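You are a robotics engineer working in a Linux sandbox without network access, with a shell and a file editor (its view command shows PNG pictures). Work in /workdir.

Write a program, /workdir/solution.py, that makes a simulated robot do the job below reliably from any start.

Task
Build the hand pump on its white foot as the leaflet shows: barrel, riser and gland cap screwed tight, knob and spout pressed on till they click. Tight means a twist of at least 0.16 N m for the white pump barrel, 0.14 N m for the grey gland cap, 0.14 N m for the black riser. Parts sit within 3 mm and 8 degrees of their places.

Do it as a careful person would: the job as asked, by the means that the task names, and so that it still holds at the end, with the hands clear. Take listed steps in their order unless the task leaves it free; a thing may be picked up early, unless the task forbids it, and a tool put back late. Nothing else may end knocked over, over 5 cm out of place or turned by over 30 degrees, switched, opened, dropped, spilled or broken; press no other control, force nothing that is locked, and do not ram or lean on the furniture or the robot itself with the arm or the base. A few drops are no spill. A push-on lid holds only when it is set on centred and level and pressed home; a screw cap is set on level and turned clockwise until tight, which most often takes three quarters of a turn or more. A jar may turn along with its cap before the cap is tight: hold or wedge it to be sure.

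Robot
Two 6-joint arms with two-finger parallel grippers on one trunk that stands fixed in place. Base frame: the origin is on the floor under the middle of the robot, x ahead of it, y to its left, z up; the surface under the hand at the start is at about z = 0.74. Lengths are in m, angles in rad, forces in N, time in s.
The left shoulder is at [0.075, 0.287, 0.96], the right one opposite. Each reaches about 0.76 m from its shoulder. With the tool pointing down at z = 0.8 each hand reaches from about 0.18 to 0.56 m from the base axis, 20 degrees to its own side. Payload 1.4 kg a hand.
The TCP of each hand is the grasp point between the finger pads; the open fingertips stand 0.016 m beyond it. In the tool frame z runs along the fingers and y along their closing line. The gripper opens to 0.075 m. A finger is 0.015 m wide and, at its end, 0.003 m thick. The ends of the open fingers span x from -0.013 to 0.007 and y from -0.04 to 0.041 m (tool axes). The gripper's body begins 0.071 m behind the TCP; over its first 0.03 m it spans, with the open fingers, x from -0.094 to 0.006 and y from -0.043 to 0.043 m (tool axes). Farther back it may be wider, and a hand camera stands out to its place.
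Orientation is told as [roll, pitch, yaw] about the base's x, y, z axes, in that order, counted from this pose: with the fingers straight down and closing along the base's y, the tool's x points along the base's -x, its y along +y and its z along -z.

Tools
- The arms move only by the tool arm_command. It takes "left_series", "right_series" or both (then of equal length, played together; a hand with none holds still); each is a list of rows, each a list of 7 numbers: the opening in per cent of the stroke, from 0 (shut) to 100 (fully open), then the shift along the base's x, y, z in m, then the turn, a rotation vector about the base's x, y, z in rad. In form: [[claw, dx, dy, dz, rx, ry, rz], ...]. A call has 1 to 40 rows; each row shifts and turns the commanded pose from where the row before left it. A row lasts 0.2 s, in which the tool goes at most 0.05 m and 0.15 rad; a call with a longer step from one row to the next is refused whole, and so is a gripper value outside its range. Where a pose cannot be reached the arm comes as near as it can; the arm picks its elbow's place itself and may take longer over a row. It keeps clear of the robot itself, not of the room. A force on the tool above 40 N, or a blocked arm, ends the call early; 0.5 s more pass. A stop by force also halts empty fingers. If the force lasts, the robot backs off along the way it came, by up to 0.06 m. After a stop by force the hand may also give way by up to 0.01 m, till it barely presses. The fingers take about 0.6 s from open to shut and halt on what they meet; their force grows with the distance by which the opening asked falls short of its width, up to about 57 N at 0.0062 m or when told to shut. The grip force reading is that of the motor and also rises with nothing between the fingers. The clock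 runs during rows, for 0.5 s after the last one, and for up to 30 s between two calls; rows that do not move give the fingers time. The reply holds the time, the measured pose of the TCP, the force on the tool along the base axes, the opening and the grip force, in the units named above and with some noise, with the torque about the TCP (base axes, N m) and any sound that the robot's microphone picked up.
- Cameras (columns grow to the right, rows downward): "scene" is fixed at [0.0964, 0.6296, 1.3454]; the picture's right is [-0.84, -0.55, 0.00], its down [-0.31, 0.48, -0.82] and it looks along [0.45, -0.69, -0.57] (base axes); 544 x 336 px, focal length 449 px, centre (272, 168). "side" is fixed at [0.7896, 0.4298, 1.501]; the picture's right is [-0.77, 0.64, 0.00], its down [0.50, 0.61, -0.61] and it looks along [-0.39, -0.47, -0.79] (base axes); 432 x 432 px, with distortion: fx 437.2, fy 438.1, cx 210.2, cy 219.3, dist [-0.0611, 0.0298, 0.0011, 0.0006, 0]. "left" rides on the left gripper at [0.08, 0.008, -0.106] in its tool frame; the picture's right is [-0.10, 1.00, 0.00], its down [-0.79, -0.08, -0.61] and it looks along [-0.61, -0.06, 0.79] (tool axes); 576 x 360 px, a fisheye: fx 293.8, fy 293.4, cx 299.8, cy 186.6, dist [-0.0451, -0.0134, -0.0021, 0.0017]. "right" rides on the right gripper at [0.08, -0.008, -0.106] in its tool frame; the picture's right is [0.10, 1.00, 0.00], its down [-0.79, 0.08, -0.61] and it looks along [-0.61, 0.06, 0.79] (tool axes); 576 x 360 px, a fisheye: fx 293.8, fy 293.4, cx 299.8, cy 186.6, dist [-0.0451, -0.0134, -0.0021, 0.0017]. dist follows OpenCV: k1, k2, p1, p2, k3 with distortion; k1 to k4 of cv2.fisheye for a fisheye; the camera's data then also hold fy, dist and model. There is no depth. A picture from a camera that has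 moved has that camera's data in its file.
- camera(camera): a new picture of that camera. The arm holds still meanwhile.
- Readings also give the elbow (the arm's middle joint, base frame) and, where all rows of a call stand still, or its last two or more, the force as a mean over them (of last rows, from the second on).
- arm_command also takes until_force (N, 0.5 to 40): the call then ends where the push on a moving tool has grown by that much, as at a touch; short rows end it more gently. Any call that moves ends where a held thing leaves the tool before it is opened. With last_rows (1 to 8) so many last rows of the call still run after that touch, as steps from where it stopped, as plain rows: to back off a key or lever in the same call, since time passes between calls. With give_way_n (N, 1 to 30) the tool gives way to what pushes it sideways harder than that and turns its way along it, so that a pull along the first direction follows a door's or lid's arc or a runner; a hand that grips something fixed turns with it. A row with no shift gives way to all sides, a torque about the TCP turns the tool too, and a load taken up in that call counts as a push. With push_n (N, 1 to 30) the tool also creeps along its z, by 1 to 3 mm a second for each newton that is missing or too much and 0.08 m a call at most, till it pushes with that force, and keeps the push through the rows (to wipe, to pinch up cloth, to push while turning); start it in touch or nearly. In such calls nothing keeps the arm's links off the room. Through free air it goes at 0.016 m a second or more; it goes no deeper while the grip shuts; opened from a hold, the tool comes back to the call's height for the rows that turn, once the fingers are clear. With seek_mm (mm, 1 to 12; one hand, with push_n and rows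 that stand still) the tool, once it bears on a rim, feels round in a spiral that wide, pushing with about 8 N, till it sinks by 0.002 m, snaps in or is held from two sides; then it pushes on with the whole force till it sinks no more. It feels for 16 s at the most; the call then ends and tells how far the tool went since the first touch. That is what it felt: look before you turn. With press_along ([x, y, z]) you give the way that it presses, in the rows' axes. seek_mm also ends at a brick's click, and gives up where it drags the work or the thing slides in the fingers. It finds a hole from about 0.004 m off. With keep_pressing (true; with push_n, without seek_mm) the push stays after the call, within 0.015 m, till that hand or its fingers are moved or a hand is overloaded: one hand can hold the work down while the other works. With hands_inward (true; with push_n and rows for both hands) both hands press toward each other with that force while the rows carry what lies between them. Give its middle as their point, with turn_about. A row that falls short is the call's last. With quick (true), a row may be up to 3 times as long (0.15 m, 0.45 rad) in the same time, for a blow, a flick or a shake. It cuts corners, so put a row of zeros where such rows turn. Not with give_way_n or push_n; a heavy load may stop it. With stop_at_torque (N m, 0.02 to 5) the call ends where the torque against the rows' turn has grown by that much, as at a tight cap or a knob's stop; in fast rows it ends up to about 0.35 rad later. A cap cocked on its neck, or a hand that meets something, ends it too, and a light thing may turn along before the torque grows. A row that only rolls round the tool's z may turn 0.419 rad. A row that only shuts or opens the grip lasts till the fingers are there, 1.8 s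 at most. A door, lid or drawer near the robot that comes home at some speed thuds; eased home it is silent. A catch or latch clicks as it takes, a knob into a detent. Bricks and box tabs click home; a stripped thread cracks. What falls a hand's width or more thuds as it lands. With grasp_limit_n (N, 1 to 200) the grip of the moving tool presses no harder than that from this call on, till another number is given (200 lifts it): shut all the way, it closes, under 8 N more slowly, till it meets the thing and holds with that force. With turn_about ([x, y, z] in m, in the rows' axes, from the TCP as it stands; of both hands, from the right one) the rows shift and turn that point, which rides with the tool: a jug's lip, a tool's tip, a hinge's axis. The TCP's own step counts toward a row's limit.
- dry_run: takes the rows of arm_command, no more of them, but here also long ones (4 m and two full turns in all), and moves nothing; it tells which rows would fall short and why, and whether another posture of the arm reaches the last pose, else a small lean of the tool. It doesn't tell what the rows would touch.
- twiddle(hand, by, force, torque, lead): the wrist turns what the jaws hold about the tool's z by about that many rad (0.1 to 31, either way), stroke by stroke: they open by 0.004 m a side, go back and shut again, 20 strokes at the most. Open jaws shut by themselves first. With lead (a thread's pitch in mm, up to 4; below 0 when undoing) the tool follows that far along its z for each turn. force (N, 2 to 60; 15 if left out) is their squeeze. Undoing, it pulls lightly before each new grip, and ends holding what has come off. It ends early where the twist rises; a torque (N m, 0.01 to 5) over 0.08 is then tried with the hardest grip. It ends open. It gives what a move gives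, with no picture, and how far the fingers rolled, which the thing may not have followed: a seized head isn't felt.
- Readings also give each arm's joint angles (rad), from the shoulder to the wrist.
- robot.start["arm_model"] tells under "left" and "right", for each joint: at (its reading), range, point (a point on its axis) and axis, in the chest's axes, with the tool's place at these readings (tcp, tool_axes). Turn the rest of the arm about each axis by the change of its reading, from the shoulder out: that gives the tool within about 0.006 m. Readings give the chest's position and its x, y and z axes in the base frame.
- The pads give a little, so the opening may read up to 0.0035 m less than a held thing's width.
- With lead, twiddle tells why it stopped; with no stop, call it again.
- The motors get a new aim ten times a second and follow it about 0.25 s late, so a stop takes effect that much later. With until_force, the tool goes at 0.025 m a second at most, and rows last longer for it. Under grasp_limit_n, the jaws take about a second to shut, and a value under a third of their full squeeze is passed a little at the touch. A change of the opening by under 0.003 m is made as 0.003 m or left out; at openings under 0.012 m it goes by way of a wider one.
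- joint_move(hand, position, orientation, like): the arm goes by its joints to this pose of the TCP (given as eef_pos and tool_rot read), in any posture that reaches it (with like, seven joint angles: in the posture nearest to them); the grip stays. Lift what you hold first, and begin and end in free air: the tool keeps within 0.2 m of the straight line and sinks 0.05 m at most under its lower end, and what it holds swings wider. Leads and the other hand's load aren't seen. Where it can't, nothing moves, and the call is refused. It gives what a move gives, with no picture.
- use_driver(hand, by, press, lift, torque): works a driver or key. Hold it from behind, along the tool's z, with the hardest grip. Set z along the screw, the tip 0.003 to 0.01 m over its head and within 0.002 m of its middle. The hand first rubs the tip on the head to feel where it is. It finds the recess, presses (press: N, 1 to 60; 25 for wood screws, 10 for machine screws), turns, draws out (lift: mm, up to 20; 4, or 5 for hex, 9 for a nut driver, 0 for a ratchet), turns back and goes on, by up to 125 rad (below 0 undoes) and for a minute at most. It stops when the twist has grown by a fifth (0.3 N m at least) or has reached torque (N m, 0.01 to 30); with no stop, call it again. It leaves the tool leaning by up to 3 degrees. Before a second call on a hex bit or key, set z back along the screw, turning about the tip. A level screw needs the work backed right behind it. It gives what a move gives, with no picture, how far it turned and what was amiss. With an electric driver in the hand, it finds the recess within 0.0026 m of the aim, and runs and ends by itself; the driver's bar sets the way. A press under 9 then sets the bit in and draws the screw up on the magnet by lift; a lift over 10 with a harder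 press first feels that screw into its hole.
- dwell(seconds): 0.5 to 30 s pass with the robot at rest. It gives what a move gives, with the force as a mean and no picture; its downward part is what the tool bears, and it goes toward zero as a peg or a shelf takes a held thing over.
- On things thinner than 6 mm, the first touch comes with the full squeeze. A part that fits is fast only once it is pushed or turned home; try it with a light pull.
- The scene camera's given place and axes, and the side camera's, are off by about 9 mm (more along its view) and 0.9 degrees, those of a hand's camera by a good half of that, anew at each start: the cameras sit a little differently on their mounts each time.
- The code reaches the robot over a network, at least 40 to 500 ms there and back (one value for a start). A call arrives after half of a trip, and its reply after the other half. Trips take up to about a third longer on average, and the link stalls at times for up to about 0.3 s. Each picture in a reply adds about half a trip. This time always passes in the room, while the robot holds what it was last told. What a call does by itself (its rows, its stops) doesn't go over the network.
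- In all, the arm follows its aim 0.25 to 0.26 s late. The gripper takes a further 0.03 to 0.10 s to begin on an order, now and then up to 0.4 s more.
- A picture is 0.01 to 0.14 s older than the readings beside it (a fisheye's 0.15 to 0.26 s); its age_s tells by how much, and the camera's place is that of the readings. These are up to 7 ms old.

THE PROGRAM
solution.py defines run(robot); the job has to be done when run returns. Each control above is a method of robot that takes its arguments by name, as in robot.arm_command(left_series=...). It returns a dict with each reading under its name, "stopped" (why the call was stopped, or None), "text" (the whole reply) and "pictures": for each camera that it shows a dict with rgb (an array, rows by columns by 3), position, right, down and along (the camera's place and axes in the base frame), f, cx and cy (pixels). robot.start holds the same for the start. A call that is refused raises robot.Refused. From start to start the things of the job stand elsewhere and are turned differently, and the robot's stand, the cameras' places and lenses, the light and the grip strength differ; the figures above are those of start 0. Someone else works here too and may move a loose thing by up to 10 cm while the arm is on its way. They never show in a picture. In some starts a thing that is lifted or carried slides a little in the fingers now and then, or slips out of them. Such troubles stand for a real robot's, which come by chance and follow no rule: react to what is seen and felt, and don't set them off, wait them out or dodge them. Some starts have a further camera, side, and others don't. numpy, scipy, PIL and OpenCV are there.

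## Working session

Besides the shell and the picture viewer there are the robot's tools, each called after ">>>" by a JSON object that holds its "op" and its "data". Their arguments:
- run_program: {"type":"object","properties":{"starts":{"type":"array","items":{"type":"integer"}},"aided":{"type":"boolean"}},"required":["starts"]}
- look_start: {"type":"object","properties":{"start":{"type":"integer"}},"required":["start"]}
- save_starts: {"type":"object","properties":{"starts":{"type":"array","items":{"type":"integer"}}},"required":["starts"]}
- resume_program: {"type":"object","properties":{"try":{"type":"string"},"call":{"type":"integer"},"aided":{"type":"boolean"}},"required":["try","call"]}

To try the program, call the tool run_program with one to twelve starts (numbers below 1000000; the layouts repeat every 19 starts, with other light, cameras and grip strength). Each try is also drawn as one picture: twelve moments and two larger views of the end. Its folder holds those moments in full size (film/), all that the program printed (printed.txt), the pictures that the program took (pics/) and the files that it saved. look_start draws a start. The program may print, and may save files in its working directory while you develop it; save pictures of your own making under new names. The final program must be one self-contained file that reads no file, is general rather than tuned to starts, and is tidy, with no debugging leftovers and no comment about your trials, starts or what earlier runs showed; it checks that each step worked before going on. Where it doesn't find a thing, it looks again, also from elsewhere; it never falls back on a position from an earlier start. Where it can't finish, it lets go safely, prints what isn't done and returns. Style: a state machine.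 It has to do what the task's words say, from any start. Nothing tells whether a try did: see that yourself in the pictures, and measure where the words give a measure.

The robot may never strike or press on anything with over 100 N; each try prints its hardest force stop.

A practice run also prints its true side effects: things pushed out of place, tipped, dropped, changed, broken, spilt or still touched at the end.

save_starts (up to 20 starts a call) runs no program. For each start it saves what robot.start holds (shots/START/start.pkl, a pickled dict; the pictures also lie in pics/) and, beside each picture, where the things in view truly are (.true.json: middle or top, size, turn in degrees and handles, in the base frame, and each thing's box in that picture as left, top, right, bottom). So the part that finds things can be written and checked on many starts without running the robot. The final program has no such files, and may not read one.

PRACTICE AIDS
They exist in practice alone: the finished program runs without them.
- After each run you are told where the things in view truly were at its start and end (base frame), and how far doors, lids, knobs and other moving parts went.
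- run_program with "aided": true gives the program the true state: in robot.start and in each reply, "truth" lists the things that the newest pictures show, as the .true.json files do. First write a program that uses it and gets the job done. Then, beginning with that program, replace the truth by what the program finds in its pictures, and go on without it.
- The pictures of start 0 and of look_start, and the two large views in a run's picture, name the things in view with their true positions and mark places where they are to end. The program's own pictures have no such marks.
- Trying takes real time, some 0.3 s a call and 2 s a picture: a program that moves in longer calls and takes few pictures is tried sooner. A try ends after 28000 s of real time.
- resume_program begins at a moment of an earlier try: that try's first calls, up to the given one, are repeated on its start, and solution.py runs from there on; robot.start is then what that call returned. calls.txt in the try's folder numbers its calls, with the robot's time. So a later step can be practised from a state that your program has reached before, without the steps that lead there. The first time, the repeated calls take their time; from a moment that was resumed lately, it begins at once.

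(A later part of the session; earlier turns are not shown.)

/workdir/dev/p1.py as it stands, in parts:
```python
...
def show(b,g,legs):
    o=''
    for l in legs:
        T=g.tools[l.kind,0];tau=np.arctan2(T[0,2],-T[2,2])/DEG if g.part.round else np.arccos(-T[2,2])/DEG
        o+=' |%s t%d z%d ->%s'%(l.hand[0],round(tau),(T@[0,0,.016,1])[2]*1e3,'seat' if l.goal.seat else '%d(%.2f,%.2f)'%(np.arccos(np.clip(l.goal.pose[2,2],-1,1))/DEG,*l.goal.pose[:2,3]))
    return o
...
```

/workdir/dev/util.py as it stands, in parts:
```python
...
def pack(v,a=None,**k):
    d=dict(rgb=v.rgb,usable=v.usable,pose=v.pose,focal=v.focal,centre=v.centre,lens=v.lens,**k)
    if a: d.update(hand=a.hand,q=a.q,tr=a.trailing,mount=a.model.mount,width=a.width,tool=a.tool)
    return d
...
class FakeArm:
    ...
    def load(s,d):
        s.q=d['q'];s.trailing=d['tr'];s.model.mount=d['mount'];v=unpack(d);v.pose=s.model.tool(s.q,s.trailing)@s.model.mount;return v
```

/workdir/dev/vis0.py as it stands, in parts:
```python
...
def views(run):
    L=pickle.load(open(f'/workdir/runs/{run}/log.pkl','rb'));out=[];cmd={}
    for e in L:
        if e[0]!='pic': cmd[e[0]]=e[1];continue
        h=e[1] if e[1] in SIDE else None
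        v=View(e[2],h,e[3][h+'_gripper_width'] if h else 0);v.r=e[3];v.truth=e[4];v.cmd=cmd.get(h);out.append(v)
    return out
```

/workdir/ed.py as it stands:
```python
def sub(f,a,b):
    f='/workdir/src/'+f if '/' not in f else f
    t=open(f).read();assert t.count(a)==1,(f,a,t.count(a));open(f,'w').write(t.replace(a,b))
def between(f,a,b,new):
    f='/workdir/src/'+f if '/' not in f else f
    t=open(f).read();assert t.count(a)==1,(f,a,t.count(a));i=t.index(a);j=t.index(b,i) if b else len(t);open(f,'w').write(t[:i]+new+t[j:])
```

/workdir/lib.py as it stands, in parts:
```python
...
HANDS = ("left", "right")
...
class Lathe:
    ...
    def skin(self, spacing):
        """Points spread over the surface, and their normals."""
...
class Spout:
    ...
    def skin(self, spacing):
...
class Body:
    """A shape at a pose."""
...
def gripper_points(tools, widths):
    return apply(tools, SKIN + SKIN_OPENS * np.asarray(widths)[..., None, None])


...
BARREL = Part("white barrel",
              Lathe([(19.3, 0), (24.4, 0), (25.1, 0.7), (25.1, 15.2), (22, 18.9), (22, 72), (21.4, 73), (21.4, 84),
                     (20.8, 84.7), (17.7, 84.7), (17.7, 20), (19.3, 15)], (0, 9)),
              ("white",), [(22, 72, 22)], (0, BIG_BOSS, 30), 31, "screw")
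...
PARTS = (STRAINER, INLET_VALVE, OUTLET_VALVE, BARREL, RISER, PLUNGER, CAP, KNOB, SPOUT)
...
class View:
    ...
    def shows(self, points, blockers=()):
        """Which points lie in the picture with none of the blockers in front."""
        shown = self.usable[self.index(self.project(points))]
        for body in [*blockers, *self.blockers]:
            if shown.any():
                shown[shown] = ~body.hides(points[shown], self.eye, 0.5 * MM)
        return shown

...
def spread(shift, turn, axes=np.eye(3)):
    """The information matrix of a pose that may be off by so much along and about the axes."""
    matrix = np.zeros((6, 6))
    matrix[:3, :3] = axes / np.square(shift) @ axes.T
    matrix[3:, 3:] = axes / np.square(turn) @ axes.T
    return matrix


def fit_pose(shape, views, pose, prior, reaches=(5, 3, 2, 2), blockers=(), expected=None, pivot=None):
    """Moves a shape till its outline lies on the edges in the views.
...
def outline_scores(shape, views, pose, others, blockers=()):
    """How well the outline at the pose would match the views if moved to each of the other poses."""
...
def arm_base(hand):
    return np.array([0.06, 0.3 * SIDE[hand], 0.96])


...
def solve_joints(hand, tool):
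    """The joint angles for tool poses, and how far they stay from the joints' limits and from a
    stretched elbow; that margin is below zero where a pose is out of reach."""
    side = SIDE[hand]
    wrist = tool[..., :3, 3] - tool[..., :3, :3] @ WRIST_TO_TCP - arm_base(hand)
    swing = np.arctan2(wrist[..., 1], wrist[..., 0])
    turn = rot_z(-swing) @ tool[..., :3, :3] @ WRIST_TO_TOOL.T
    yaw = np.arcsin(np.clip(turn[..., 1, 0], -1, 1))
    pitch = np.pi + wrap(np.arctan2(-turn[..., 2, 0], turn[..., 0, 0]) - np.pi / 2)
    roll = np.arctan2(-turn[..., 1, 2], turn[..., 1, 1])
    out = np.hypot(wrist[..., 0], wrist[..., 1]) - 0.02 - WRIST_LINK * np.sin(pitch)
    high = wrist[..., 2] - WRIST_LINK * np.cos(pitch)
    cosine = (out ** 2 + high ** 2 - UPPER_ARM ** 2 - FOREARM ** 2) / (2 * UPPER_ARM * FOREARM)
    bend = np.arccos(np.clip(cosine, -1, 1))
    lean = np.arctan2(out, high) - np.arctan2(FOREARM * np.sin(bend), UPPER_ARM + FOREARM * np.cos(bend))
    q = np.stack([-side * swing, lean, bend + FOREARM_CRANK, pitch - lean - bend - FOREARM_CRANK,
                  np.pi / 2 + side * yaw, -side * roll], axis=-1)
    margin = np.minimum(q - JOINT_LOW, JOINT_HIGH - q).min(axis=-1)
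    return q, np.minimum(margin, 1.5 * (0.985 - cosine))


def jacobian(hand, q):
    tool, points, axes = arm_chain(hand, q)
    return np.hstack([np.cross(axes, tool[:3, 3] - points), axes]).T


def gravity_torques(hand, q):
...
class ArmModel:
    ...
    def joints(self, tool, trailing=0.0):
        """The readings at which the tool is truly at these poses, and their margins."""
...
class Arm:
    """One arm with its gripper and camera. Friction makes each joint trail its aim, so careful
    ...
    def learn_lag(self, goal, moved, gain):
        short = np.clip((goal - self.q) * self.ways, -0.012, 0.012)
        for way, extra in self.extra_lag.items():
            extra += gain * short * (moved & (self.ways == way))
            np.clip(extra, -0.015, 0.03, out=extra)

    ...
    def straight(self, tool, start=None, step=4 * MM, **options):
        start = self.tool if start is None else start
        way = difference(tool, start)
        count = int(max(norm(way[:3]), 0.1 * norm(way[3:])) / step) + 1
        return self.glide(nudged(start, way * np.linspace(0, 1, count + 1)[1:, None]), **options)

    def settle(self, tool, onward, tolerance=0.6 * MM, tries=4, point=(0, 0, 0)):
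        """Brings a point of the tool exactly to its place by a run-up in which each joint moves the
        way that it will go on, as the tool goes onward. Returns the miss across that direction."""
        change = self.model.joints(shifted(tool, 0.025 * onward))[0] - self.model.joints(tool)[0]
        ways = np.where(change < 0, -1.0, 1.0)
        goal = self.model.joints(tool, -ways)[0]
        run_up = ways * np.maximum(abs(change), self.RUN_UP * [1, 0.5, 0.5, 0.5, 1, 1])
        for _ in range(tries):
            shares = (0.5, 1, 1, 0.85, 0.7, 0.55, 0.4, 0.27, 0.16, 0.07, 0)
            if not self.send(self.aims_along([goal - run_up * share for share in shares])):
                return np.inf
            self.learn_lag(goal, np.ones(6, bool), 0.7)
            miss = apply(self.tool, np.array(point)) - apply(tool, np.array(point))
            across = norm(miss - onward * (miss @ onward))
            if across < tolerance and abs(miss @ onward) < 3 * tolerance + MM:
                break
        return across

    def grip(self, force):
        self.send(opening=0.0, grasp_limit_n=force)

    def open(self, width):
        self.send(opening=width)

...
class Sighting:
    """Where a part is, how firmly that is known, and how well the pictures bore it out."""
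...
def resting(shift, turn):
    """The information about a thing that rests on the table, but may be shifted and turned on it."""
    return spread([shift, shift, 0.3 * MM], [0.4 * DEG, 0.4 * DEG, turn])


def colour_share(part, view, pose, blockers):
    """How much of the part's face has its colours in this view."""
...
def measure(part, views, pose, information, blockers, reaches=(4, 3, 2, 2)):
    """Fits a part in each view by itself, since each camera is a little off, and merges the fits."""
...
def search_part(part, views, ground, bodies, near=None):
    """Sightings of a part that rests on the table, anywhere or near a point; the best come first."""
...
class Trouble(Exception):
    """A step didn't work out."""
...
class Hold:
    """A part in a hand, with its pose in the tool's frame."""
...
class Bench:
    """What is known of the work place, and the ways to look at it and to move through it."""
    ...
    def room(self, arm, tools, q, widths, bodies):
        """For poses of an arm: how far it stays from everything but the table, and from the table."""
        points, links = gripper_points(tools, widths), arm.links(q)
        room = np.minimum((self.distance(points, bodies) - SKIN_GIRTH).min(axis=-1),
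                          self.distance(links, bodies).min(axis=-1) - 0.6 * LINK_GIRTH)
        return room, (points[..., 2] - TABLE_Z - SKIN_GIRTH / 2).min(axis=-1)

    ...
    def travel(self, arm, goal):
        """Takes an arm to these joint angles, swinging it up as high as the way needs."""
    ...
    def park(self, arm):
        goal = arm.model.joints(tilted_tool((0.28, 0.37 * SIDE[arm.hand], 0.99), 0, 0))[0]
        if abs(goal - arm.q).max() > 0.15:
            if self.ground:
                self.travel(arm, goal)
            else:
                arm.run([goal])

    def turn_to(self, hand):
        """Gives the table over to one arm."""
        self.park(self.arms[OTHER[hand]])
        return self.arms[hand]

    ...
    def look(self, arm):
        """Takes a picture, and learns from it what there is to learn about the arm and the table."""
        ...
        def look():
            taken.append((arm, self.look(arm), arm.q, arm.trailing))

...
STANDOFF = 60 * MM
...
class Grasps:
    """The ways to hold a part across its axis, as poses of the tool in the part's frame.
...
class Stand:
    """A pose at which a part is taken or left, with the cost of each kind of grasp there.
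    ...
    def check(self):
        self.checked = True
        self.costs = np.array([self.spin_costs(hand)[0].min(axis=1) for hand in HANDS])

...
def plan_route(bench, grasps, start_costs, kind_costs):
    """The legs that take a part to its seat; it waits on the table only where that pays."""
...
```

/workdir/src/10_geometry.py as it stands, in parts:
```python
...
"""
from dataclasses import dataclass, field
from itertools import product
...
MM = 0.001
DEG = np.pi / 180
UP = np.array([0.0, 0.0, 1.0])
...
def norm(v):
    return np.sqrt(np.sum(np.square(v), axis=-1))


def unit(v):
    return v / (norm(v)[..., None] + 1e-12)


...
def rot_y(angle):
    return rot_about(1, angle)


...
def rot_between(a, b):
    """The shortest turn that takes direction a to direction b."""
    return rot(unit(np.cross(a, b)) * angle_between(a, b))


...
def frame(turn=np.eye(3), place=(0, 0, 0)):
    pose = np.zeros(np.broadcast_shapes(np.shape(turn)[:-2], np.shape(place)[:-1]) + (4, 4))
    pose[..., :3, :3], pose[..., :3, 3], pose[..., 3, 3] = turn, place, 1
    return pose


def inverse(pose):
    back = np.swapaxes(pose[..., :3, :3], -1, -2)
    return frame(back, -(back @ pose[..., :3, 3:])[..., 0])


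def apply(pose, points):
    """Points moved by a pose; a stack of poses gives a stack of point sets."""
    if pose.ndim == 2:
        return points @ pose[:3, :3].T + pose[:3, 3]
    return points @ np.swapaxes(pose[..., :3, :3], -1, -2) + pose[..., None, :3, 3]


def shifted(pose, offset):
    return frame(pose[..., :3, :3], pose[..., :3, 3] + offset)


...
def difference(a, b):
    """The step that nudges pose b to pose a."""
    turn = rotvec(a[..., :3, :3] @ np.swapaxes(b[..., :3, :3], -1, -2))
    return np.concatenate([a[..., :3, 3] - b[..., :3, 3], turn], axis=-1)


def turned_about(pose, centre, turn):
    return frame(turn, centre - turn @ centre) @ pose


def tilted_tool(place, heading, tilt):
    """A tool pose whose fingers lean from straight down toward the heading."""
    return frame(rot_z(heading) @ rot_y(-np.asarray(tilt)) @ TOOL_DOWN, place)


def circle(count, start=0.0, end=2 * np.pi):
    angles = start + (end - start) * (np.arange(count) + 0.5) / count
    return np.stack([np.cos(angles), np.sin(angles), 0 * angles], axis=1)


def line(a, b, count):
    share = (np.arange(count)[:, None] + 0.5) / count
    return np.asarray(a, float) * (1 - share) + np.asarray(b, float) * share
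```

```bash
cd /workdir && python - <<'E'
from ed import *
sub('10_geometry.py','from dataclasses import','from copy import copy\nfrom dataclasses import')
sub('45_motion.py','''    def settle(self''','''    def creep(self, tool, tolerance=MM, tries=3):
        """A straight move that is corrected at its end. Returns how far it still misses."""
        for _ in range(tries):
            if not self.straight(tool):
                return np.inf
            miss = norm(self.tool[:3, 3] - tool[:3, 3])
            if miss > 6 * MM:
                break
            self.learn_lag(self.model.joints(tool, -self.ways)[0], np.ones(6, bool), 0.6)
            if miss < tolerance:
                break
        return miss

    def settle(self''')
E
cat >> src/70_bench.py <<'E'

    def review(self, view, without=None):
        """Follows loose parts that are no longer where they were."""
        for part, sighting in list(self.loose.items()):
            bodies, points = self.bodies(without=part), apply(sighting.pose, part.skin[::9])
            if part is without or norm(points.mean(axis=0) - view.eye) > 0.33 or view.shows(points, bodies).mean() < 0.7:
                continue
            merit = measure(part, [view], sighting.pose, resting(1.5 * MM, 2 * DEG), bodies).merit
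            if merit < 0.3:
                found = search_part(part, [view], self.ground, bodies, points.mean(axis=0))
                if found and found[0].merit > max(0.45, merit + 0.25):
                    self.loose[part] = found[0]
                elif colour_share(part, view, sighting.pose, bodies) < 0.25:
                    del self.loose[part]

    def sight_hold(self, view):
        """Measures how the part sits in the fingers. Returns the support for that."""
        hold, mount = self.hold, self.hold.arm.model.mount
        local = copy(view)
        local.pose, local.blockers = mount, []
        bodies = [Body(body.shape, mount @ inverse(view.pose) @ body.pose) for body in self.bodies()]
        axis, closing = hold.pose[:3, 2], np.array([0.0, 1.0, 0.0])
        axes = np.stack([np.cross(closing, axis), closing, axis], axis=1)
        pivot = hold.pose[:3, 3] + axis * ((UP * 6 * MM - hold.pose[:3, 3]) @ axis)
        prior = spread([1.2 * MM, 0.5 * MM, 1.2 * MM], [0.8 * DEG, 2 * DEG, 3 * DEG], axes)
        fit = fit_pose(hold.part.shape, [local], hold.pose, prior, (5, 3, 2, 2), bodies, pivot=pivot)
        shifts = np.mgrid[-6:7:1.5, 0:1, -15:16:1.5].reshape(3, -1).T * MM @ axes.T
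        others = np.vstack([shifted(turned_about(hold.pose, pivot, rot_y(turn)), shifts) for turn in np.arange(-24, 25, 3) * DEG])
        slid = others[outline_scores(hold.part.shape, [local], hold.pose, others, bodies).argmax()]
        rival = fit_pose(hold.part.shape, [local], slid, prior, (5, 3, 2, 2), bodies, pivot=pivot)
        fit = rival if rival.support > fit.support + 0.08 and rival.count > 0.6 * fit.count else fit
        if fit.support > 0.35:
            hold.pose = fit.pose
        return fit.support
E
cat > src/80_job.py <<'E'
# ---------------------------------------------------------------------------- the job

class Job:
    """The state machine. Each state is a method that returns the next one; a step that fails
    raises Trouble, which leads to the state recover."""
    CARRY_FORCE = 28

    def __init__(self, robot):
        self.robot, self.bench = robot, Bench(robot)
        self.todo = list(PARTS)
        self.grasps = self.start = self.legs = None
        self.troubles = []

    @property
    def part(self):
        return self.todo[0]

    def run(self):
        state = self.survey
        while state:
            try:
                state = state()
            except (Trouble, self.robot.Refused) as trouble:
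                self.troubles.append(str(trouble))
                state = self.recover

    def survey(self):
        self.bench.survey()
        return self.next_part

    def next_part(self):
        if not self.todo:
            return self.finish
        self.grasps, self.troubles = Grasps(self.part), []
        return self.locate

    def locate(self):
        """Makes sure that the part's place is known, looking all over the table if need be."""
        bench, part = self.bench, self.part
        if part not in bench.loose:
            raise Trouble("it wasn't found")
        return self.plan

    def plan(self):
        bench = self.bench
        self.start = Stand(bench, self.grasps, bench.loose[self.part].pose)
        self.start.check()
        self.legs, _ = plan_route(bench, self.grasps, self.start, np.array([self.grasps.costs] * 2))
        if not self.legs:
            raise Trouble("no grasp takes it to its place")
        return self.approach

    def approach(self):
        """Goes near the part and makes sure of how it lies, before the fingers go round it."""
        bench, part, leg = self.bench, self.part, self.legs[0]
        arm = bench.turn_to(leg.hand)
        tool, way = self.start.grasp(leg.hand, leg.kind)
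        outside = shifted(tool, STANDOFF * way)
        q = arm.model.joints(outside)[0]
        wide = bench.room(arm, outside[None], q[None], Arm.STROKE, bench.bodies())[0] > 8 * MM
        arm.opening = Arm.STROKE if wide else self.grasps.openings[leg.kind]
        bench.travel(arm, q)
        view = bench.look(arm)
        bench.review(view, without=part)
        old, bodies = bench.loose[part], bench.bodies(without=part)
        middle = apply(old.pose, part.shape.middle)
        same = measure(part, [view], old.pose, resting(2 * MM, 2 * DEG), bodies, (7, 5, 3, 2, 2))
        rivals = search_part(part, [view], bench.ground, bodies, middle)
        new = rivals[0] if rivals and rivals[0].merit > same.merit + 0.1 else same
        if new.merit < 0.33:
            del bench.loose[part]
            return self.locate
        bench.loose[part] = new
        if new is not same:
            return self.plan
        self.start.pose = new.pose
        return self.pick if self.start.grasp(leg.hand, leg.kind) else self.plan

    def pick(self):
        bench, part, leg = self.bench, self.part, self.legs[0]
        arm, width = bench.arms[leg.hand], self.grasps.widths[leg.kind]
        tool, way = self.start.grasp(leg.hand, leg.kind)
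        pose, grasp = self.start.pose, inverse(self.start.pose) @ tool
        arm.open(self.grasps.openings[leg.kind])
        arm.creep(shifted(tool, 0.5 * STANDOFF * way), tries=1)
        view = bench.look(arm)
        fit = fit_pose(part.shape, [view], pose, spread([2 * MM, 2 * MM, MM], [0.7 * DEG, 0.7 * DEG, 2 * DEG]),
                       (7, 5, 3, 2, 2), bench.bodies(without=part))
        if fit.support * min(1, 0.3 + colour_share(part, view, fit.pose, [])) < 0.25:
            arm.straight(shifted(tool, STANDOFF * way))
            raise Trouble("it moved away")
        pose = arm.tool @ arm.model.mount @ inverse(view.pose) @ fit.pose
        if arm.creep(pose @ grasp) > 4.5 * MM:
            arm.straight(shifted(tool, STANDOFF * way))
            raise Trouble("the fingers didn't get round it")
        arm.grip(self.CARRY_FORCE)
        if not -5 * MM < arm.width - width < 8 * MM:
            arm.open(self.grasps.openings[leg.kind])
            arm.straight(shifted(tool, STANDOFF * way))
            raise Trouble("the fingers missed it")
        held = inverse(arm.tool) @ pose
        pivot = held[:3, 3] + held[:3, 2] * (-held[:3, 3] @ held[:3, 2])
        held = shifted(turned_about(held, pivot, rot_between(held[:3, 2], held[:3, 2] * [1, 0, 1])), pivot * [0, -1, 0])
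        del bench.loose[part]
        bench.hold = Hold(part, arm, held, arm.width)
        arm.straight(shifted(arm.tool, 45 * MM * unit(UP + 0.3 * way)), step=7 * MM)
        self.check_hold()
        return self.set_in if leg.goal.seat else self.set_down

    def check_hold(self):
        """Looks whether the part is still in the fingers, and how it sits there."""
        bench, hold = self.bench, self.bench.hold
        view = bench.look(hold.arm)
        support = bench.sight_hold(view)
        if hold.arm.width < 0.5 * hold.width:
            raise Trouble("it slipped out")
        return view

    def set_down(self):
        """Leaves the part on the table, to be taken anew."""
        bench, hold, leg = self.bench, self.bench.hold, self.legs[0]
        arm, part = hold.arm, hold.part
        tool, way = leg.goal.grasp(leg.hand, leg.kind)
        pose = tool @ inverse(self.grasps.tools[leg.kind, 0])
        bench.travel(arm, arm.model.joints(shifted(tool, 35 * MM * UP))[0])
        self.check_hold()
        tool = pose @ inverse(hold.pose)
        arm.creep(shifted(tool, 8 * MM * UP), tries=1)
        arm.straight(shifted(tool, -2 * MM * UP), step=2 * MM)
        self.let_go(self.grasps.openings[leg.kind], way)
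        bench.loose[part] = Sighting(leg.goal.pose, resting(2 * MM, 3 * DEG))
        return self.plan

    def let_go(self, opening, way):
        arm = self.bench.hold.arm
        arm.open(opening)
        self.bench.hold = None
        arm.straight(shifted(arm.tool, STANDOFF * way), step=6 * MM)

    def recover(self):
        return self.finish

    def finish(self):
        for arm in self.bench.arms.values():
            self.bench.park(arm)
        if self.todo:
            print("Not done:", ", ".join(part.name for part in self.todo), "-", self.troubles[-1])


def run(robot):
    Job(robot).run()
E
cat > dev/hook.py <<'E'
# logging hooks for practice runs
from util import *
import lib,builtins,traceback,functools
LOG=open("log.txt","w");T0=time.process_time();REC=[];NC=[0]
def log(*a): builtins.print('[%d]'%NC[0],*[np.array2string(x,precision=2,suppress_small=True,max_line_width=200) if isinstance(x,np.ndarray) else ('%.3g'%x if isinstance(x,float) else x) for x in a],file=LOG,flush=True)
def mm(d): return np.r_[d[:3]*1e3,d[3:]/DEG].round(1)
def after(cls,name):
    def deco(f):
        old=getattr(cls,name)
        @functools.wraps(old)
        def new(self,*a,**k):
            r=old(self,*a,**k);f(self,r,*a,**k);return r
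        setattr(cls,name,new)
    return deco
class Counting:
    def __init__(s,r): s.r=r;s.start=r.start;s.Refused=r.Refused
    def __getattr__(s,n):
        f=getattr(s.r,n)
        def g(*a,**k):
            NC[0]+=1;r=f(*a,**k)
            if r.get('stopped') or 'out of reach' in r['text']: log('  STOP',r['text'][:200].replace('\n',' | '))
            for l in r['text'].split('\n'):
                if any(w in l for w in ('sound','click','thud','crack','heard')): log('  SOUND',l[:160])
            return r
        return g
@after(Bench,'look')
def _(s,v,arm):
    REC.append(pack(v,arm,n=NC[0],ok=v.sighted,doubt=v.doubt,hold=s.hold and (s.hold.part.name,s.hold.pose)))
@after(Bench,'survey')
def _(s,r):
    log('foot',s.foot[:2,3],*['%s %.2f'%(p.name.split()[-1],x.merit) for p,x in s.loose.items()])
@after(Arm,'creep')
def _(s,r,tool,*a,**k): log('  creep',mm(difference(s.tool,tool)))
@after(Arm,'settle')
def _(s,r,tool,*a,**k): log('  settle',mm(difference(s.tool,tool)))
@after(Arm,'grip')
def _(s,r,f): log('  grip',f,s.width*1e3,s.reply[s.hand+'_finger_force'])
_sh=Bench.sight_hold
def sh(s,v):
    p=s.hold.pose;r=_sh(s,v);m=frame(place=s.hold.part.shape.middle);log('  hold',float(r),mm(difference(s.hold.pose@m,p@m)),'foot',v.sighted);REC[-1]['hold']=(s.hold.part.name,s.hold.pose);return r
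Bench.sight_hold=sh
def legs(j):
    o='';g=j.grasps
    for l in j.legs or []:
        T=g.tools[l.kind,0];tau=np.arctan2(T[0,2],-T[2,2])/DEG if g.part.round else np.arccos(-T[2,2])/DEG
        o+=' |%s t%d z%d ->%s'%(l.hand[0],round(tau),(T@[0,0,.016,1])[2]*1e3,'seat' if l.goal.seat else '%d(%.2f,%.2f)'%(np.arccos(np.clip(l.goal.pose[2,2],-1,1))/DEG,*l.goal.pose[:2,3]))
    return o
def drive(j,state,stop=lambda j,s:False):
    try:
        while state and not stop(j,state):
            log(state.__name__.upper(),j.todo and j.part.name,legs(j) if state.__name__=='approach' else '')
            try: state=state()
            except (Trouble,j.robot.Refused) as t: log('TROUBLE',t);j.troubles.append(str(t));state=j.recover
    except Exception: log(traceback.format_exc());state=None
    return state
def save(j):
    pickle.dump((j.bench.foot,REC,{p.name:x for p,x in j.bench.built.items()}),open('log.pkl','wb'));log('cpu',time.process_time()-T0)
def checkpoint(j,name):
    r=j.robot;j.robot=None
    for a in j.bench.arms.values():a.robot=None
    j.bench.views=j.bench.views[-6:]
    pickle.dump((j,NC[0]),open(name+'.ck','wb'));j.robot=r;log('CHECKPOINT',name,NC[0])
    for a in j.bench.arms.values():a.robot=r
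def restore(robot,f):
    import io
    j,NC[0]=pickle.load(open(f,'rb'));j.robot=robot;byname={p.name:p for p in PARTS};b=j.bench
    for a in b.arms.values():a.robot=robot
    j.todo=[byname[p.name] for p in j.todo];b.loose={byname[p.name]:x for p,x in b.loose.items()};b.built={byname[p.name]:x for p,x in b.built.items()}
    if b.hold:b.hold.part=byname[b.hold.part.name]
    if j.grasps:j.grasps.part=byname[j.grasps.part.name]
    return j
E
cat > solution.py <<'E'
import sys;sys.path.insert(0,'/workdir/dev')
from hook import *
def set_in(self):
    bench,hold,leg=self.bench,self.bench.hold,self.legs[0];arm,part=hold.arm,hold.part
    tool,way=leg.goal.grasp(leg.hand,leg.kind)
    pose=tool@inverse(self.grasps.tools[leg.kind,0]);pose[:3,3]=apply(bench.foot,part.seat)
    hover=shifted(pose,UP*(part.entry+12*MM))
    bench.travel(arm,arm.model.joints(shifted(hover,UP*.012)@inverse(hold.pose))[0])
    view=self.check_hold()
    for i in range(3):
        fix=arm.tool@arm.model.mount@inverse(view.pose)
        arm.settle(fix@hover@inverse(hold.pose),-UP,point=hold.pose[:3,3])
        view=self.check_hold()
        seen=view.pose@inverse(arm.model.mount)@hold.pose
        log('  miss',mm(difference(seen,hover)))
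        if norm((seen-hover)[:2,3])<.7*MM:break
    t0=arm.tool;n=int((part.entry+12*MM+6*MM)/.003)
    prev=t0
    for k in range(1,n+1):
        t=shifted(t0,-UP*.003*k);arm.straight(t,start=prev,step=2*MM);prev=t
        e=inverse(bench.foot)@seen@inverse(t0@hold.pose)@arm.tool@hold.pose
        log('   down',(e[:3,3]-part.seat*[1,1,0])*1e3,'lag',(arm.tool-t)[2,3]*1e3,np.array(arm.reply[arm.hand+'_force']))
        if (arm.tool-t)[2,3]>.005:break
    self.check_hold()
    self.let_go(self.grasps.openings[leg.kind],way)
    v=bench.look(arm);f=fit_pose(part.shape,[v],pose,spread([.001,.001,.003],2*DEG),(8,6,4,3,2,2),bench.bodies())
    log('  seat',float(f.support),(inverse(bench.foot)@f.pose)[:3,3]*1e3,f.pose[:3,2])
    bench.built[part]=f.pose;self.todo.pop(0)
    return self.next_part
Job.set_in=set_in
def run(robot):
    j=Job(Counting(robot))
    s=drive(j,j.survey,lambda j,s:s.__name__=='set_in' and j.part is BARREL)
    if s: checkpoint(j,'barrel')
    save(j)
E
python build.py
```

```text
(no output)
```

>>> {"op": "run_program", "data": {"starts": [0]}}

```text
start 0: the program ran to its end; ended at 187 s after 68 calls; force stops 0; side effects: none; picture: runs/011_start0/film.png
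truly, at the start (base frame, m): green strainer middle [0.4, 0.004, 0.751], turned -174.0 degrees; red inlet valve middle [0.641, -0.006, 0.751], turned 86.0 degrees; yellow outlet valve middle [0.353, -0.081, 0.751], turned 117.0 degrees; pump plunger middle [0.505, 0.302, 0.782], turned 104.0 degrees; white pump barrel middle [0.611, 0.179, 0.764], turned 178.0 degrees; black riser middle [0.603, 0.107, 0.757], turned 15.0 degrees; grey gland cap middle [0.37, 0.091, 0.749], turned 141.0 degrees; blue pump knob middle [0.383, 0.243, 0.753], turned 179.0 degrees; swivel spout middle [0.399, -0.29, 0.748], turned 17.0 degrees; black dust cap middle [0.405, -0.365, 0.75], turned -90.0 degrees; round charger middle [0.485, -0.37, 0.757], turned -90.0 degrees; red blade fuse middle [0.385, -0.447, 0.754], turned -90.0 degrees; battery voltmeter middle [0.56, -0.37, 0.754], turned -90.0 degrees; blue blade fuse middle [0.385, -0.495, 0.754], turned -90.0 degrees
truly, at the end (base frame, m): green strainer middle [0.4, 0.004, 0.751], turned -174.0 degrees; red inlet valve middle [0.641, -0.006, 0.751], turned 86.0 degrees; yellow outlet valve middle [0.353, -0.081, 0.751], turned 117.0 degrees; pump plunger middle [0.505, 0.302, 0.782], turned 104.0 degrees; white pump barrel middle [0.611, 0.179, 0.764], turned 178.0 degrees; black riser middle [0.603, 0.107, 0.757], turned 15.0 degrees; grey gland cap middle [0.37, 0.091, 0.749], turned 141.0 degrees; blue pump knob middle [0.383, 0.243, 0.753], turned 179.0 degrees; swivel spout middle [0.399, -0.29, 0.748], turned 17.0 degrees; red blade fuse middle [0.385, -0.447, 0.754], turned -90.0 degrees; black dust cap middle [0.405, -0.365, 0.75], turned -90.0 degrees; blue blade fuse middle [0.385, -0.495, 0.754], turned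 -90.0 degrees; round charger middle [0.485, -0.37, 0.757], turned -90.0 degrees; orange blade fuse middle [0.385, -0.543, 0.754], turned -90.0 degrees; battery voltmeter middle [0.56, -0.37, 0.754], turned -90.0 degrees; switch panel fascia middle [0.52, -0.58, 0.782], turned -90.0 degrees
Not done: green strainer, red inlet valve, yellow outlet valve, white barrel, black riser, plunger, grey gland cap, blue knob, spout - the fingers didn't get round it
```

```bash
cd /workdir; cat runs/011_start0/log.txt; tail -8 runs/011_start0/calls.txt | cut -c1-300
```

```text
[0] SURVEY green strainer 
[59] foot [0.47 0.03] strainer 0.76 valve 0.80 valve 0.78 knob 0.81 barrel 0.79 plunger 0.68 cap 0.73 riser 0.58 spout 0.42
[59] NEXT_PART green strainer 
[59] LOCATE green strainer 
[59] PLAN green strainer 
[59] APPROACH green strainer  |l t10 z14 ->seat
[62] PICK green strainer 
[64]   creep [-2.3  1.2 -6.1  0.3  0.4 -0.4]
[66]   creep [-3.1  4.5 -7.   0.5  1.1  0.4]
[67] TROUBLE the fingers didn't get round it
[67] RECOVER green strainer 
[67] FINISH green strainer 
[68] cpu 23.8
61 170.7 s arm_command
62 170.8 s camera
63 172.6 s arm_command
64 175.0 s arm_command
65 175.2 s camera
66 177.8 s arm_command
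67 182.3 s arm_command
68 186.9 s arm_command
```

```bash
cd /workdir && cp solution.py dev/exp_pick.py && cat > solution.py <<'E'
import sys;sys.path.insert(0,'/workdir/dev')
from hook import *
def run(robot):
    A={h:Arm(robot,h) for h in HANDS};D=[];g=np.random.default_rng(0)
    for h in HANDS: A[h].run([A[h].model.joints(tilted_tool((.28,.37*SIDE[h],.99),0,0))[0]])
    for h in HANDS:
        a=A[h];n=0
        def rec(kind,q0): D.append((h,kind,q0,a.q,a.aim,a.ways.copy(),gravity_torques(h,a.q)))
        while n<12:
            p=np.array([g.uniform(.33,.56),SIDE[h]*g.uniform(-.08,.3),.9]);rad=np.arctan2(*(p-arm_base(h))[1::-1])
            T=tilted_tool(p,rad+g.uniform(-.6,.6),g.uniform(0,50)*DEG);way=-T[:3,2] if n%2 else UP
            q,m=a.model.joints(shifted(T,.06*way))
            if min(m,a.model.joints(T)[1])<.1 or gripper_points(T,.075)[:,2].min()<.86: continue
            n+=1;q0=a.q;a.run([q]);rec('run',q0)
            for k in (.03,.015,0): q0=a.q;a.straight(shifted(T,k*way));rec('in',q0)
            q0=a.q;a.straight(shifted(T,.04*UP));rec('up',q0)
        a.run([a.model.joints(tilted_tool((.28,.37*SIDE[h],.99),0,0))[0]])
    pickle.dump(D,open('d.pkl','wb'))
E
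```

```text
(no output)
```

>>> {"op": "run_program", "data": {"starts": [0,3,9]}}

```text
start 0: the program ran to its end; ended at 306 s after 124 calls; force stops 0; side effects: none; picture: runs/012_start0/film.png
truly, at the start (base frame, m): green strainer middle [0.4, 0.004, 0.751], turned -174.0 degrees; red inlet valve middle [0.641, -0.006, 0.751], turned 86.0 degrees; yellow outlet valve middle [0.353, -0.081, 0.751], turned 117.0 degrees; pump plunger middle [0.505, 0.302, 0.782], turned 104.0 degrees; white pump barrel middle [0.611, 0.179, 0.764], turned 178.0 degrees; black riser middle [0.603, 0.107, 0.757], turned 15.0 degrees; grey gland cap middle [0.37, 0.091, 0.749], turned 141.0 degrees; blue pump knob middle [0.383, 0.243, 0.753], turned 179.0 degrees; swivel spout middle [0.399, -0.29, 0.748], turned 17.0 degrees; black dust cap middle [0.405, -0.365, 0.75], turned -90.0 degrees; round charger middle [0.485, -0.37, 0.757], turned -90.0 degrees; red blade fuse middle [0.385, -0.447, 0.754], turned -90.0 degrees; battery voltmeter middle [0.56, -0.37, 0.754], turned -90.0 degrees; blue blade fuse middle [0.385, -0.495, 0.754], turned -90.0 degrees
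truly, at the end (base frame, m): green strainer middle [0.4, 0.004, 0.751], turned -174.0 degrees; red inlet valve middle [0.641, -0.006, 0.751], turned 86.0 degrees; yellow outlet valve middle [0.353, -0.081, 0.751], turned 117.0 degrees; pump plunger middle [0.505, 0.302, 0.782], turned 104.0 degrees; white pump barrel middle [0.611, 0.179, 0.764], turned 178.0 degrees; black riser middle [0.603, 0.107, 0.757], turned 15.0 degrees; grey gland cap middle [0.37, 0.091, 0.749], turned 141.0 degrees; blue pump knob middle [0.383, 0.243, 0.753], turned 179.0 degrees; swivel spout middle [0.399, -0.29, 0.748], turned 17.0 degrees; red blade fuse middle [0.385, -0.447, 0.754], turned -90.0 degrees; black dust cap middle [0.405, -0.365, 0.75], turned -90.0 degrees; blue blade fuse middle [0.385, -0.495, 0.754], turned -90.0 degrees; round charger middle [0.485, -0.37, 0.757], turned -90.0 degrees; orange blade fuse middle [0.385, -0.543, 0.754], turned -90.0 degrees; battery voltmeter middle [0.56, -0.37, 0.754], turned -90.0 degrees; switch panel fascia middle [0.52, -0.58, 0.782], turned -90.0 degrees

start 3: the program ran to its end; ended at 330 s after 124 calls; force stops 0; side effects: none; picture: runs/012_start3/film.png
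truly, at the start (base frame, m): green strainer middle [0.376, -0.067, 0.751], turned 143.0 degrees; red inlet valve middle [0.589, -0.035, 0.751], turned -145.0 degrees; yellow outlet valve middle [0.343, 0.118, 0.751], turned -17.0 degrees; pump plunger middle [0.424, 0.274, 0.782], turned -138.0 degrees; white pump barrel middle [0.523, 0.273, 0.764], turned -102.0 degrees; black riser middle [0.641, 0.043, 0.757], turned 151.0 degrees; grey gland cap middle [0.442, 0.174, 0.749], turned 51.0 degrees; blue pump knob middle [0.452, 0.334, 0.753], turned 0.0 degrees; swivel spout middle [0.522, -0.178, 0.748], turned 179.0 degrees; red blade fuse middle [0.385, -0.447, 0.754], turned -90.0 degrees; blue blade fuse middle [0.385, -0.495, 0.754], turned -90.0 degrees; black dust cap middle [0.405, -0.365, 0.75], turned -90.0 degrees; orange blade fuse middle [0.385, -0.543, 0.754], turned -90.0 degrees; round charger middle [0.485, -0.37, 0.757], turned -90.0 degrees; switch panel fascia middle [0.52, -0.58, 0.782], turned -90.0 degrees; battery voltmeter middle [0.56, -0.37, 0.754], turned -90.0 degrees
truly, at the end (base frame, m): green strainer middle [0.376, -0.067, 0.751], turned 143.0 degrees; red inlet valve middle [0.589, -0.035, 0.751], turned -145.0 degrees; yellow outlet valve middle [0.343, 0.118, 0.751], turned -17.0 degrees; pump plunger middle [0.424, 0.274, 0.782], turned -138.0 degrees; white pump barrel middle [0.523, 0.273, 0.764], turned -102.0 degrees; black riser middle [0.641, 0.043, 0.757], turned 151.0 degrees; grey gland cap middle [0.442, 0.174, 0.749], turned 51.0 degrees; blue pump knob middle [0.452, 0.334, 0.753], turned 0.0 degrees; swivel spout middle [0.522, -0.178, 0.748], turned 179.0 degrees; red blade fuse middle [0.385, -0.447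, 0.754], turned -90.0 degrees; black dust cap middle [0.405, -0.365, 0.75], turned -90.0 degrees; blue blade fuse middle [0.385, -0.495, 0.754], turned -90.0 degrees; round charger middle [0.485, -0.37, 0.757], turned -90.0 degrees; orange blade fuse middle [0.385, -0.543, 0.754], turned -90.0 degrees; battery voltmeter middle [0.56, -0.37, 0.754], turned -90.0 degrees; switch panel fascia middle [0.52, -0.58, 0.782], turned -90.0 degrees

start 9: the program ran to its end; ended at 298 s after 124 calls; force stops 0; side effects: none; picture: runs/012_start9/film.png
truly, at the start (base frame, m): green strainer middle [0.391, 0.133, 0.751], turned 96.0 degrees; red inlet valve middle [0.629, -0.108, 0.751], turned -143.0 degrees; yellow outlet valve middle [0.379, 0.191, 0.751], turned -105.0 degrees; pump plunger middle [0.505, 0.33, 0.782], turned -65.0 degrees; white pump barrel middle [0.569, 0.052, 0.764], turned 92.0 degrees; black riser middle [0.334, -0.162, 0.757], turned -120.0 degrees; grey gland cap middle [0.405, 0.277, 0.749], turned -166.0 degrees; blue pump knob middle [0.573, 0.379, 0.753], turned -156.0 degrees; swivel spout middle [0.523, -0.106, 0.748], turned -63.0 degrees; black dust cap middle [0.405, -0.315, 0.75], turned -90.0 degrees; round charger middle [0.485, -0.32, 0.757], turned -90.0 degrees; red blade fuse middle [0.385, -0.397, 0.754], turned -90.0 degrees; battery voltmeter middle [0.56, -0.32, 0.754], turned -90.0 degrees; blue blade fuse middle [0.385, -0.445, 0.754], turned -90.0 degrees
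truly, at the end (base frame, m): green strainer middle [0.391, 0.133, 0.751], turned 96.0 degrees; red inlet valve middle [0.629, -0.108, 0.751], turned -143.0 degrees; yellow outlet valve middle [0.379, 0.191, 0.751], turned -105.0 degrees; pump plunger middle [0.505, 0.33, 0.782], turned -65.0 degrees; white pump barrel middle [0.569, 0.052, 0.764], turned 92.0 degrees; black riser middle [0.334, -0.162, 0.757], turned -120.0 degrees; grey gland cap middle [0.405, 0.277, 0.749], turned -166.0 degrees; blue pump knob middle [0.573, 0.379, 0.753], turned -156.0 degrees; swivel spout middle [0.523, -0.106, 0.748], turned -63.0 degrees; red blade fuse middle [0.385, -0.397, 0.754], turned -90.0 degrees; blue blade fuse middle [0.385, -0.445, 0.754], turned -90.0 degrees; black dust cap middle [0.405, -0.315, 0.75], turned -90.0 degrees; orange blade fuse middle [0.385, -0.493, 0.754], turned -90.0 degrees; round charger middle [0.485, -0.32, 0.757], turned -90.0 degrees; switch panel fascia middle [0.52, -0.53, 0.782], turned -90.0 degrees; battery voltmeter middle [0.56, -0.32, 0.754], turned -90.0 degrees
```

```bash
cd /workdir/dev && cat > l1.py <<'E'
from util import *
W,H=260,170;im=np.full((H*6,W*6,3),255,np.uint8)
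for r,(s,h) in enumerate([(s,h) for s in (0,3,9) for h in HANDS]):
    D=[d for d in pickle.load(open(f'../runs/012_start{s}/d.pkl','rb')) if d[0]==h]
    for j in range(6):
        x0,y0=j*W,r*H;cv2.rectangle(im,(x0,y0),(x0+W,y0+H),(0,0,0));cv2.line(im,(x0,y0+H//2),(x0+W,y0+H//2),(200,200,200))
        for k in(-.02,.02):cv2.line(im,(x0,int(y0+H/2-k*1600)),(x0+W,int(y0+H/2-k*1600)),(230,230,230))
        G=np.array([d[6][j] for d in D]) if j not in(0,5) else np.arange(len(D))*1.
        for d,g in zip(D,G):
            _,kind,q0,q,aim,ways,_=d;mv=abs(q-q0)[j]>.004
            c=(0,160,0) if kind=='run' else (0,0,255) if ways[j]>0 else (255,0,0)
            cv2.circle(im,(int(x0+10+(g-G.min())/np.ptp(G)*(W-20)),int(y0+H/2-(aim-q)[j]*1600)),3,c,-1 if mv else 1)
        cv2.putText(im,'%d%s j%d %.1f..%.1f'%(s,h[0],j+1,G.min(),G.max()),(x0+3,y0+12),0,.4,(0,0,0))
cv2.imwrite('../v/a.png',im)
E
python l1.py
```

```text
(no output)
```

View /workdir/v/a.png

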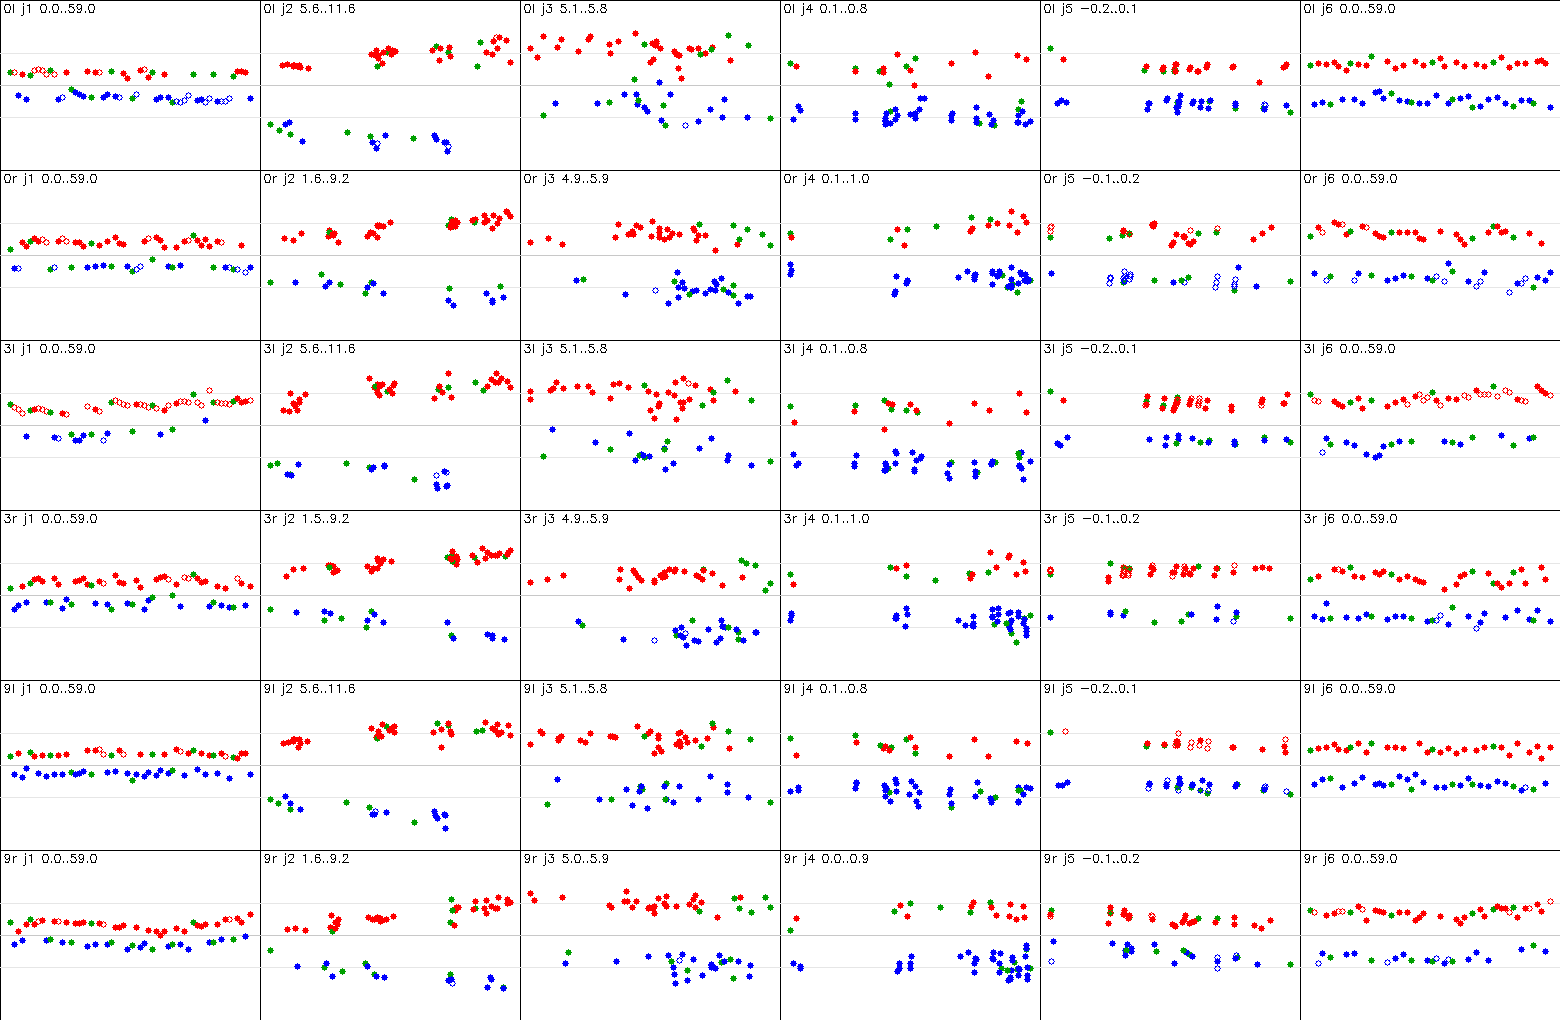

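```bash
cd /workdir/dev && cat > l2.py <<'E'
from util import *
W,H=260,150;im=np.full((H*6,W*6,3),255,np.uint8);C=[]
for r,(s,h) in enumerate([(s,h) for s in (0,3,9) for h in HANDS]):
    D=[d for d in pickle.load(open(f'../runs/012_start{s}/d.pkl','rb')) if d[0]==h]
    q,aim,ways,g=(np.array([d[k] for d in D]) for k in (3,4,5,6));R=np.zeros_like(q);c=[]
    for j in range(6):
        X=np.c_[ways[:,j],ways[:,j]*abs(g[:,j])];p=np.linalg.solve(X.T@X+np.diag([1e-6,.3]),X.T@(aim-q)[:,j]);R[:,j]=(aim-q)[:,j]-X@p;c+=[p[0]+p[1]*abs(g[:,j]).mean(),p[1]]
    C.append(c)
    X=np.array([jacobian(h,a)@b for a,b in zip(q,R)])
    print(s,h,'joint sd',R.std(0)*1e3,'cart',X.std(0)*1e3,'step',np.diff(X,axis=0).std(0)*1e3)
    for j in range(6):
        x0,y0=j*W,r*H;cv2.rectangle(im,(x0,y0),(x0+W,y0+H),(0,0,0));cv2.line(im,(x0,y0+H//2),(x0+W,y0+H//2),(200,200,200))
        for i,x in enumerate(X[:,j]):cv2.circle(im,(x0+10+4*i,int(y0+H/2-x*(9000 if j<3 else 3500))),2,(0,160,0) if i%5==0 else (0,0,255) if i%5==4 else (255,0,0),-1)
print(np.array(C))
cv2.imwrite('../v/a.png',im)
E
python l2.py
```

```text
0 left joint sd [1.658  4.4945 6.6187 4.8604 2.8384 2.2787] cart [0.8625 0.6772 1.469  3.1896 3.9788 2.2618] step [1.1103 0.9127 2.1734 4.5124 5.4562 2.9857]
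0 right joint sd [1.7933 2.9554 4.4558 4.2208 3.3802 3.3935] cart [0.7356 0.7224 0.9018 2.2654 3.0173 3.491 ] step [0.9416 0.8596 1.0198 2.3926 3.5621 3.6662]
3 left joint sd [3.3315 4.4389 6.2892 5.4247 2.4053 3.5461] cart [1.1431 1.1047 1.2828 3.2311 3.8431 3.2429] step [1.3322 1.3531 1.5834 3.8527 5.4175 4.5175]
3 right joint sd [2.2707 2.5771 4.3637 4.4948 2.4563 3.3739] cart [0.8232 0.7406 1.4232 3.0658 3.4269 2.8595] step [1.0524 0.8795 1.3315 3.0889 3.8436 3.6391]
9 left joint sd [1.5211 3.6877 4.6992 4.3082 2.5949 2.34  ] cart [0.5873 0.586  1.1133 3.1102 3.2526 2.5155] step [0.618  0.7554 1.7404 3.1946 4.5491 3.5933]
9 right joint sd [2.5042 3.6392 4.4056 5.2342 3.6938 2.914 ] cart [0.5096 0.6271 1.1833 2.9286 4.1437 2.3849] step [0.6344 0.6178 1.7341 3.2656 4.785  3.2095]
[[ 0.0079  0.      0.0235  0.0013  0.019  -0.0025  0.0168  0.007   0.0116  0.0063  0.0116  0.    ]
 [ 0.0079  0.      0.0191  0.0017  0.0167  0.0065  0.0157  0.0054  0.0145  0.0023  0.0142 -0.    ]
 [ 0.0109  0.      0.0245  0.0017  0.0185 -0.0001  0.0201  0.0081  0.0125  0.0023  0.0153  0.    ]
 [ 0.0073  0.      0.0202  0.002   0.0174  0.0087  0.016   0.0062  0.0146  0.0035  0.0126 -0.    ]
 [ 0.0063  0.      0.0228  0.0011  0.0171 -0.0006  0.0157  0.0057  0.0134  0.0039  0.0109 -0.    ]
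 [ 0.0061  0.      0.0169  0.0021  0.0193 -0.0005  0.0174  0.0034  0.0111  0.003   0.0141 -0.    ]]
```

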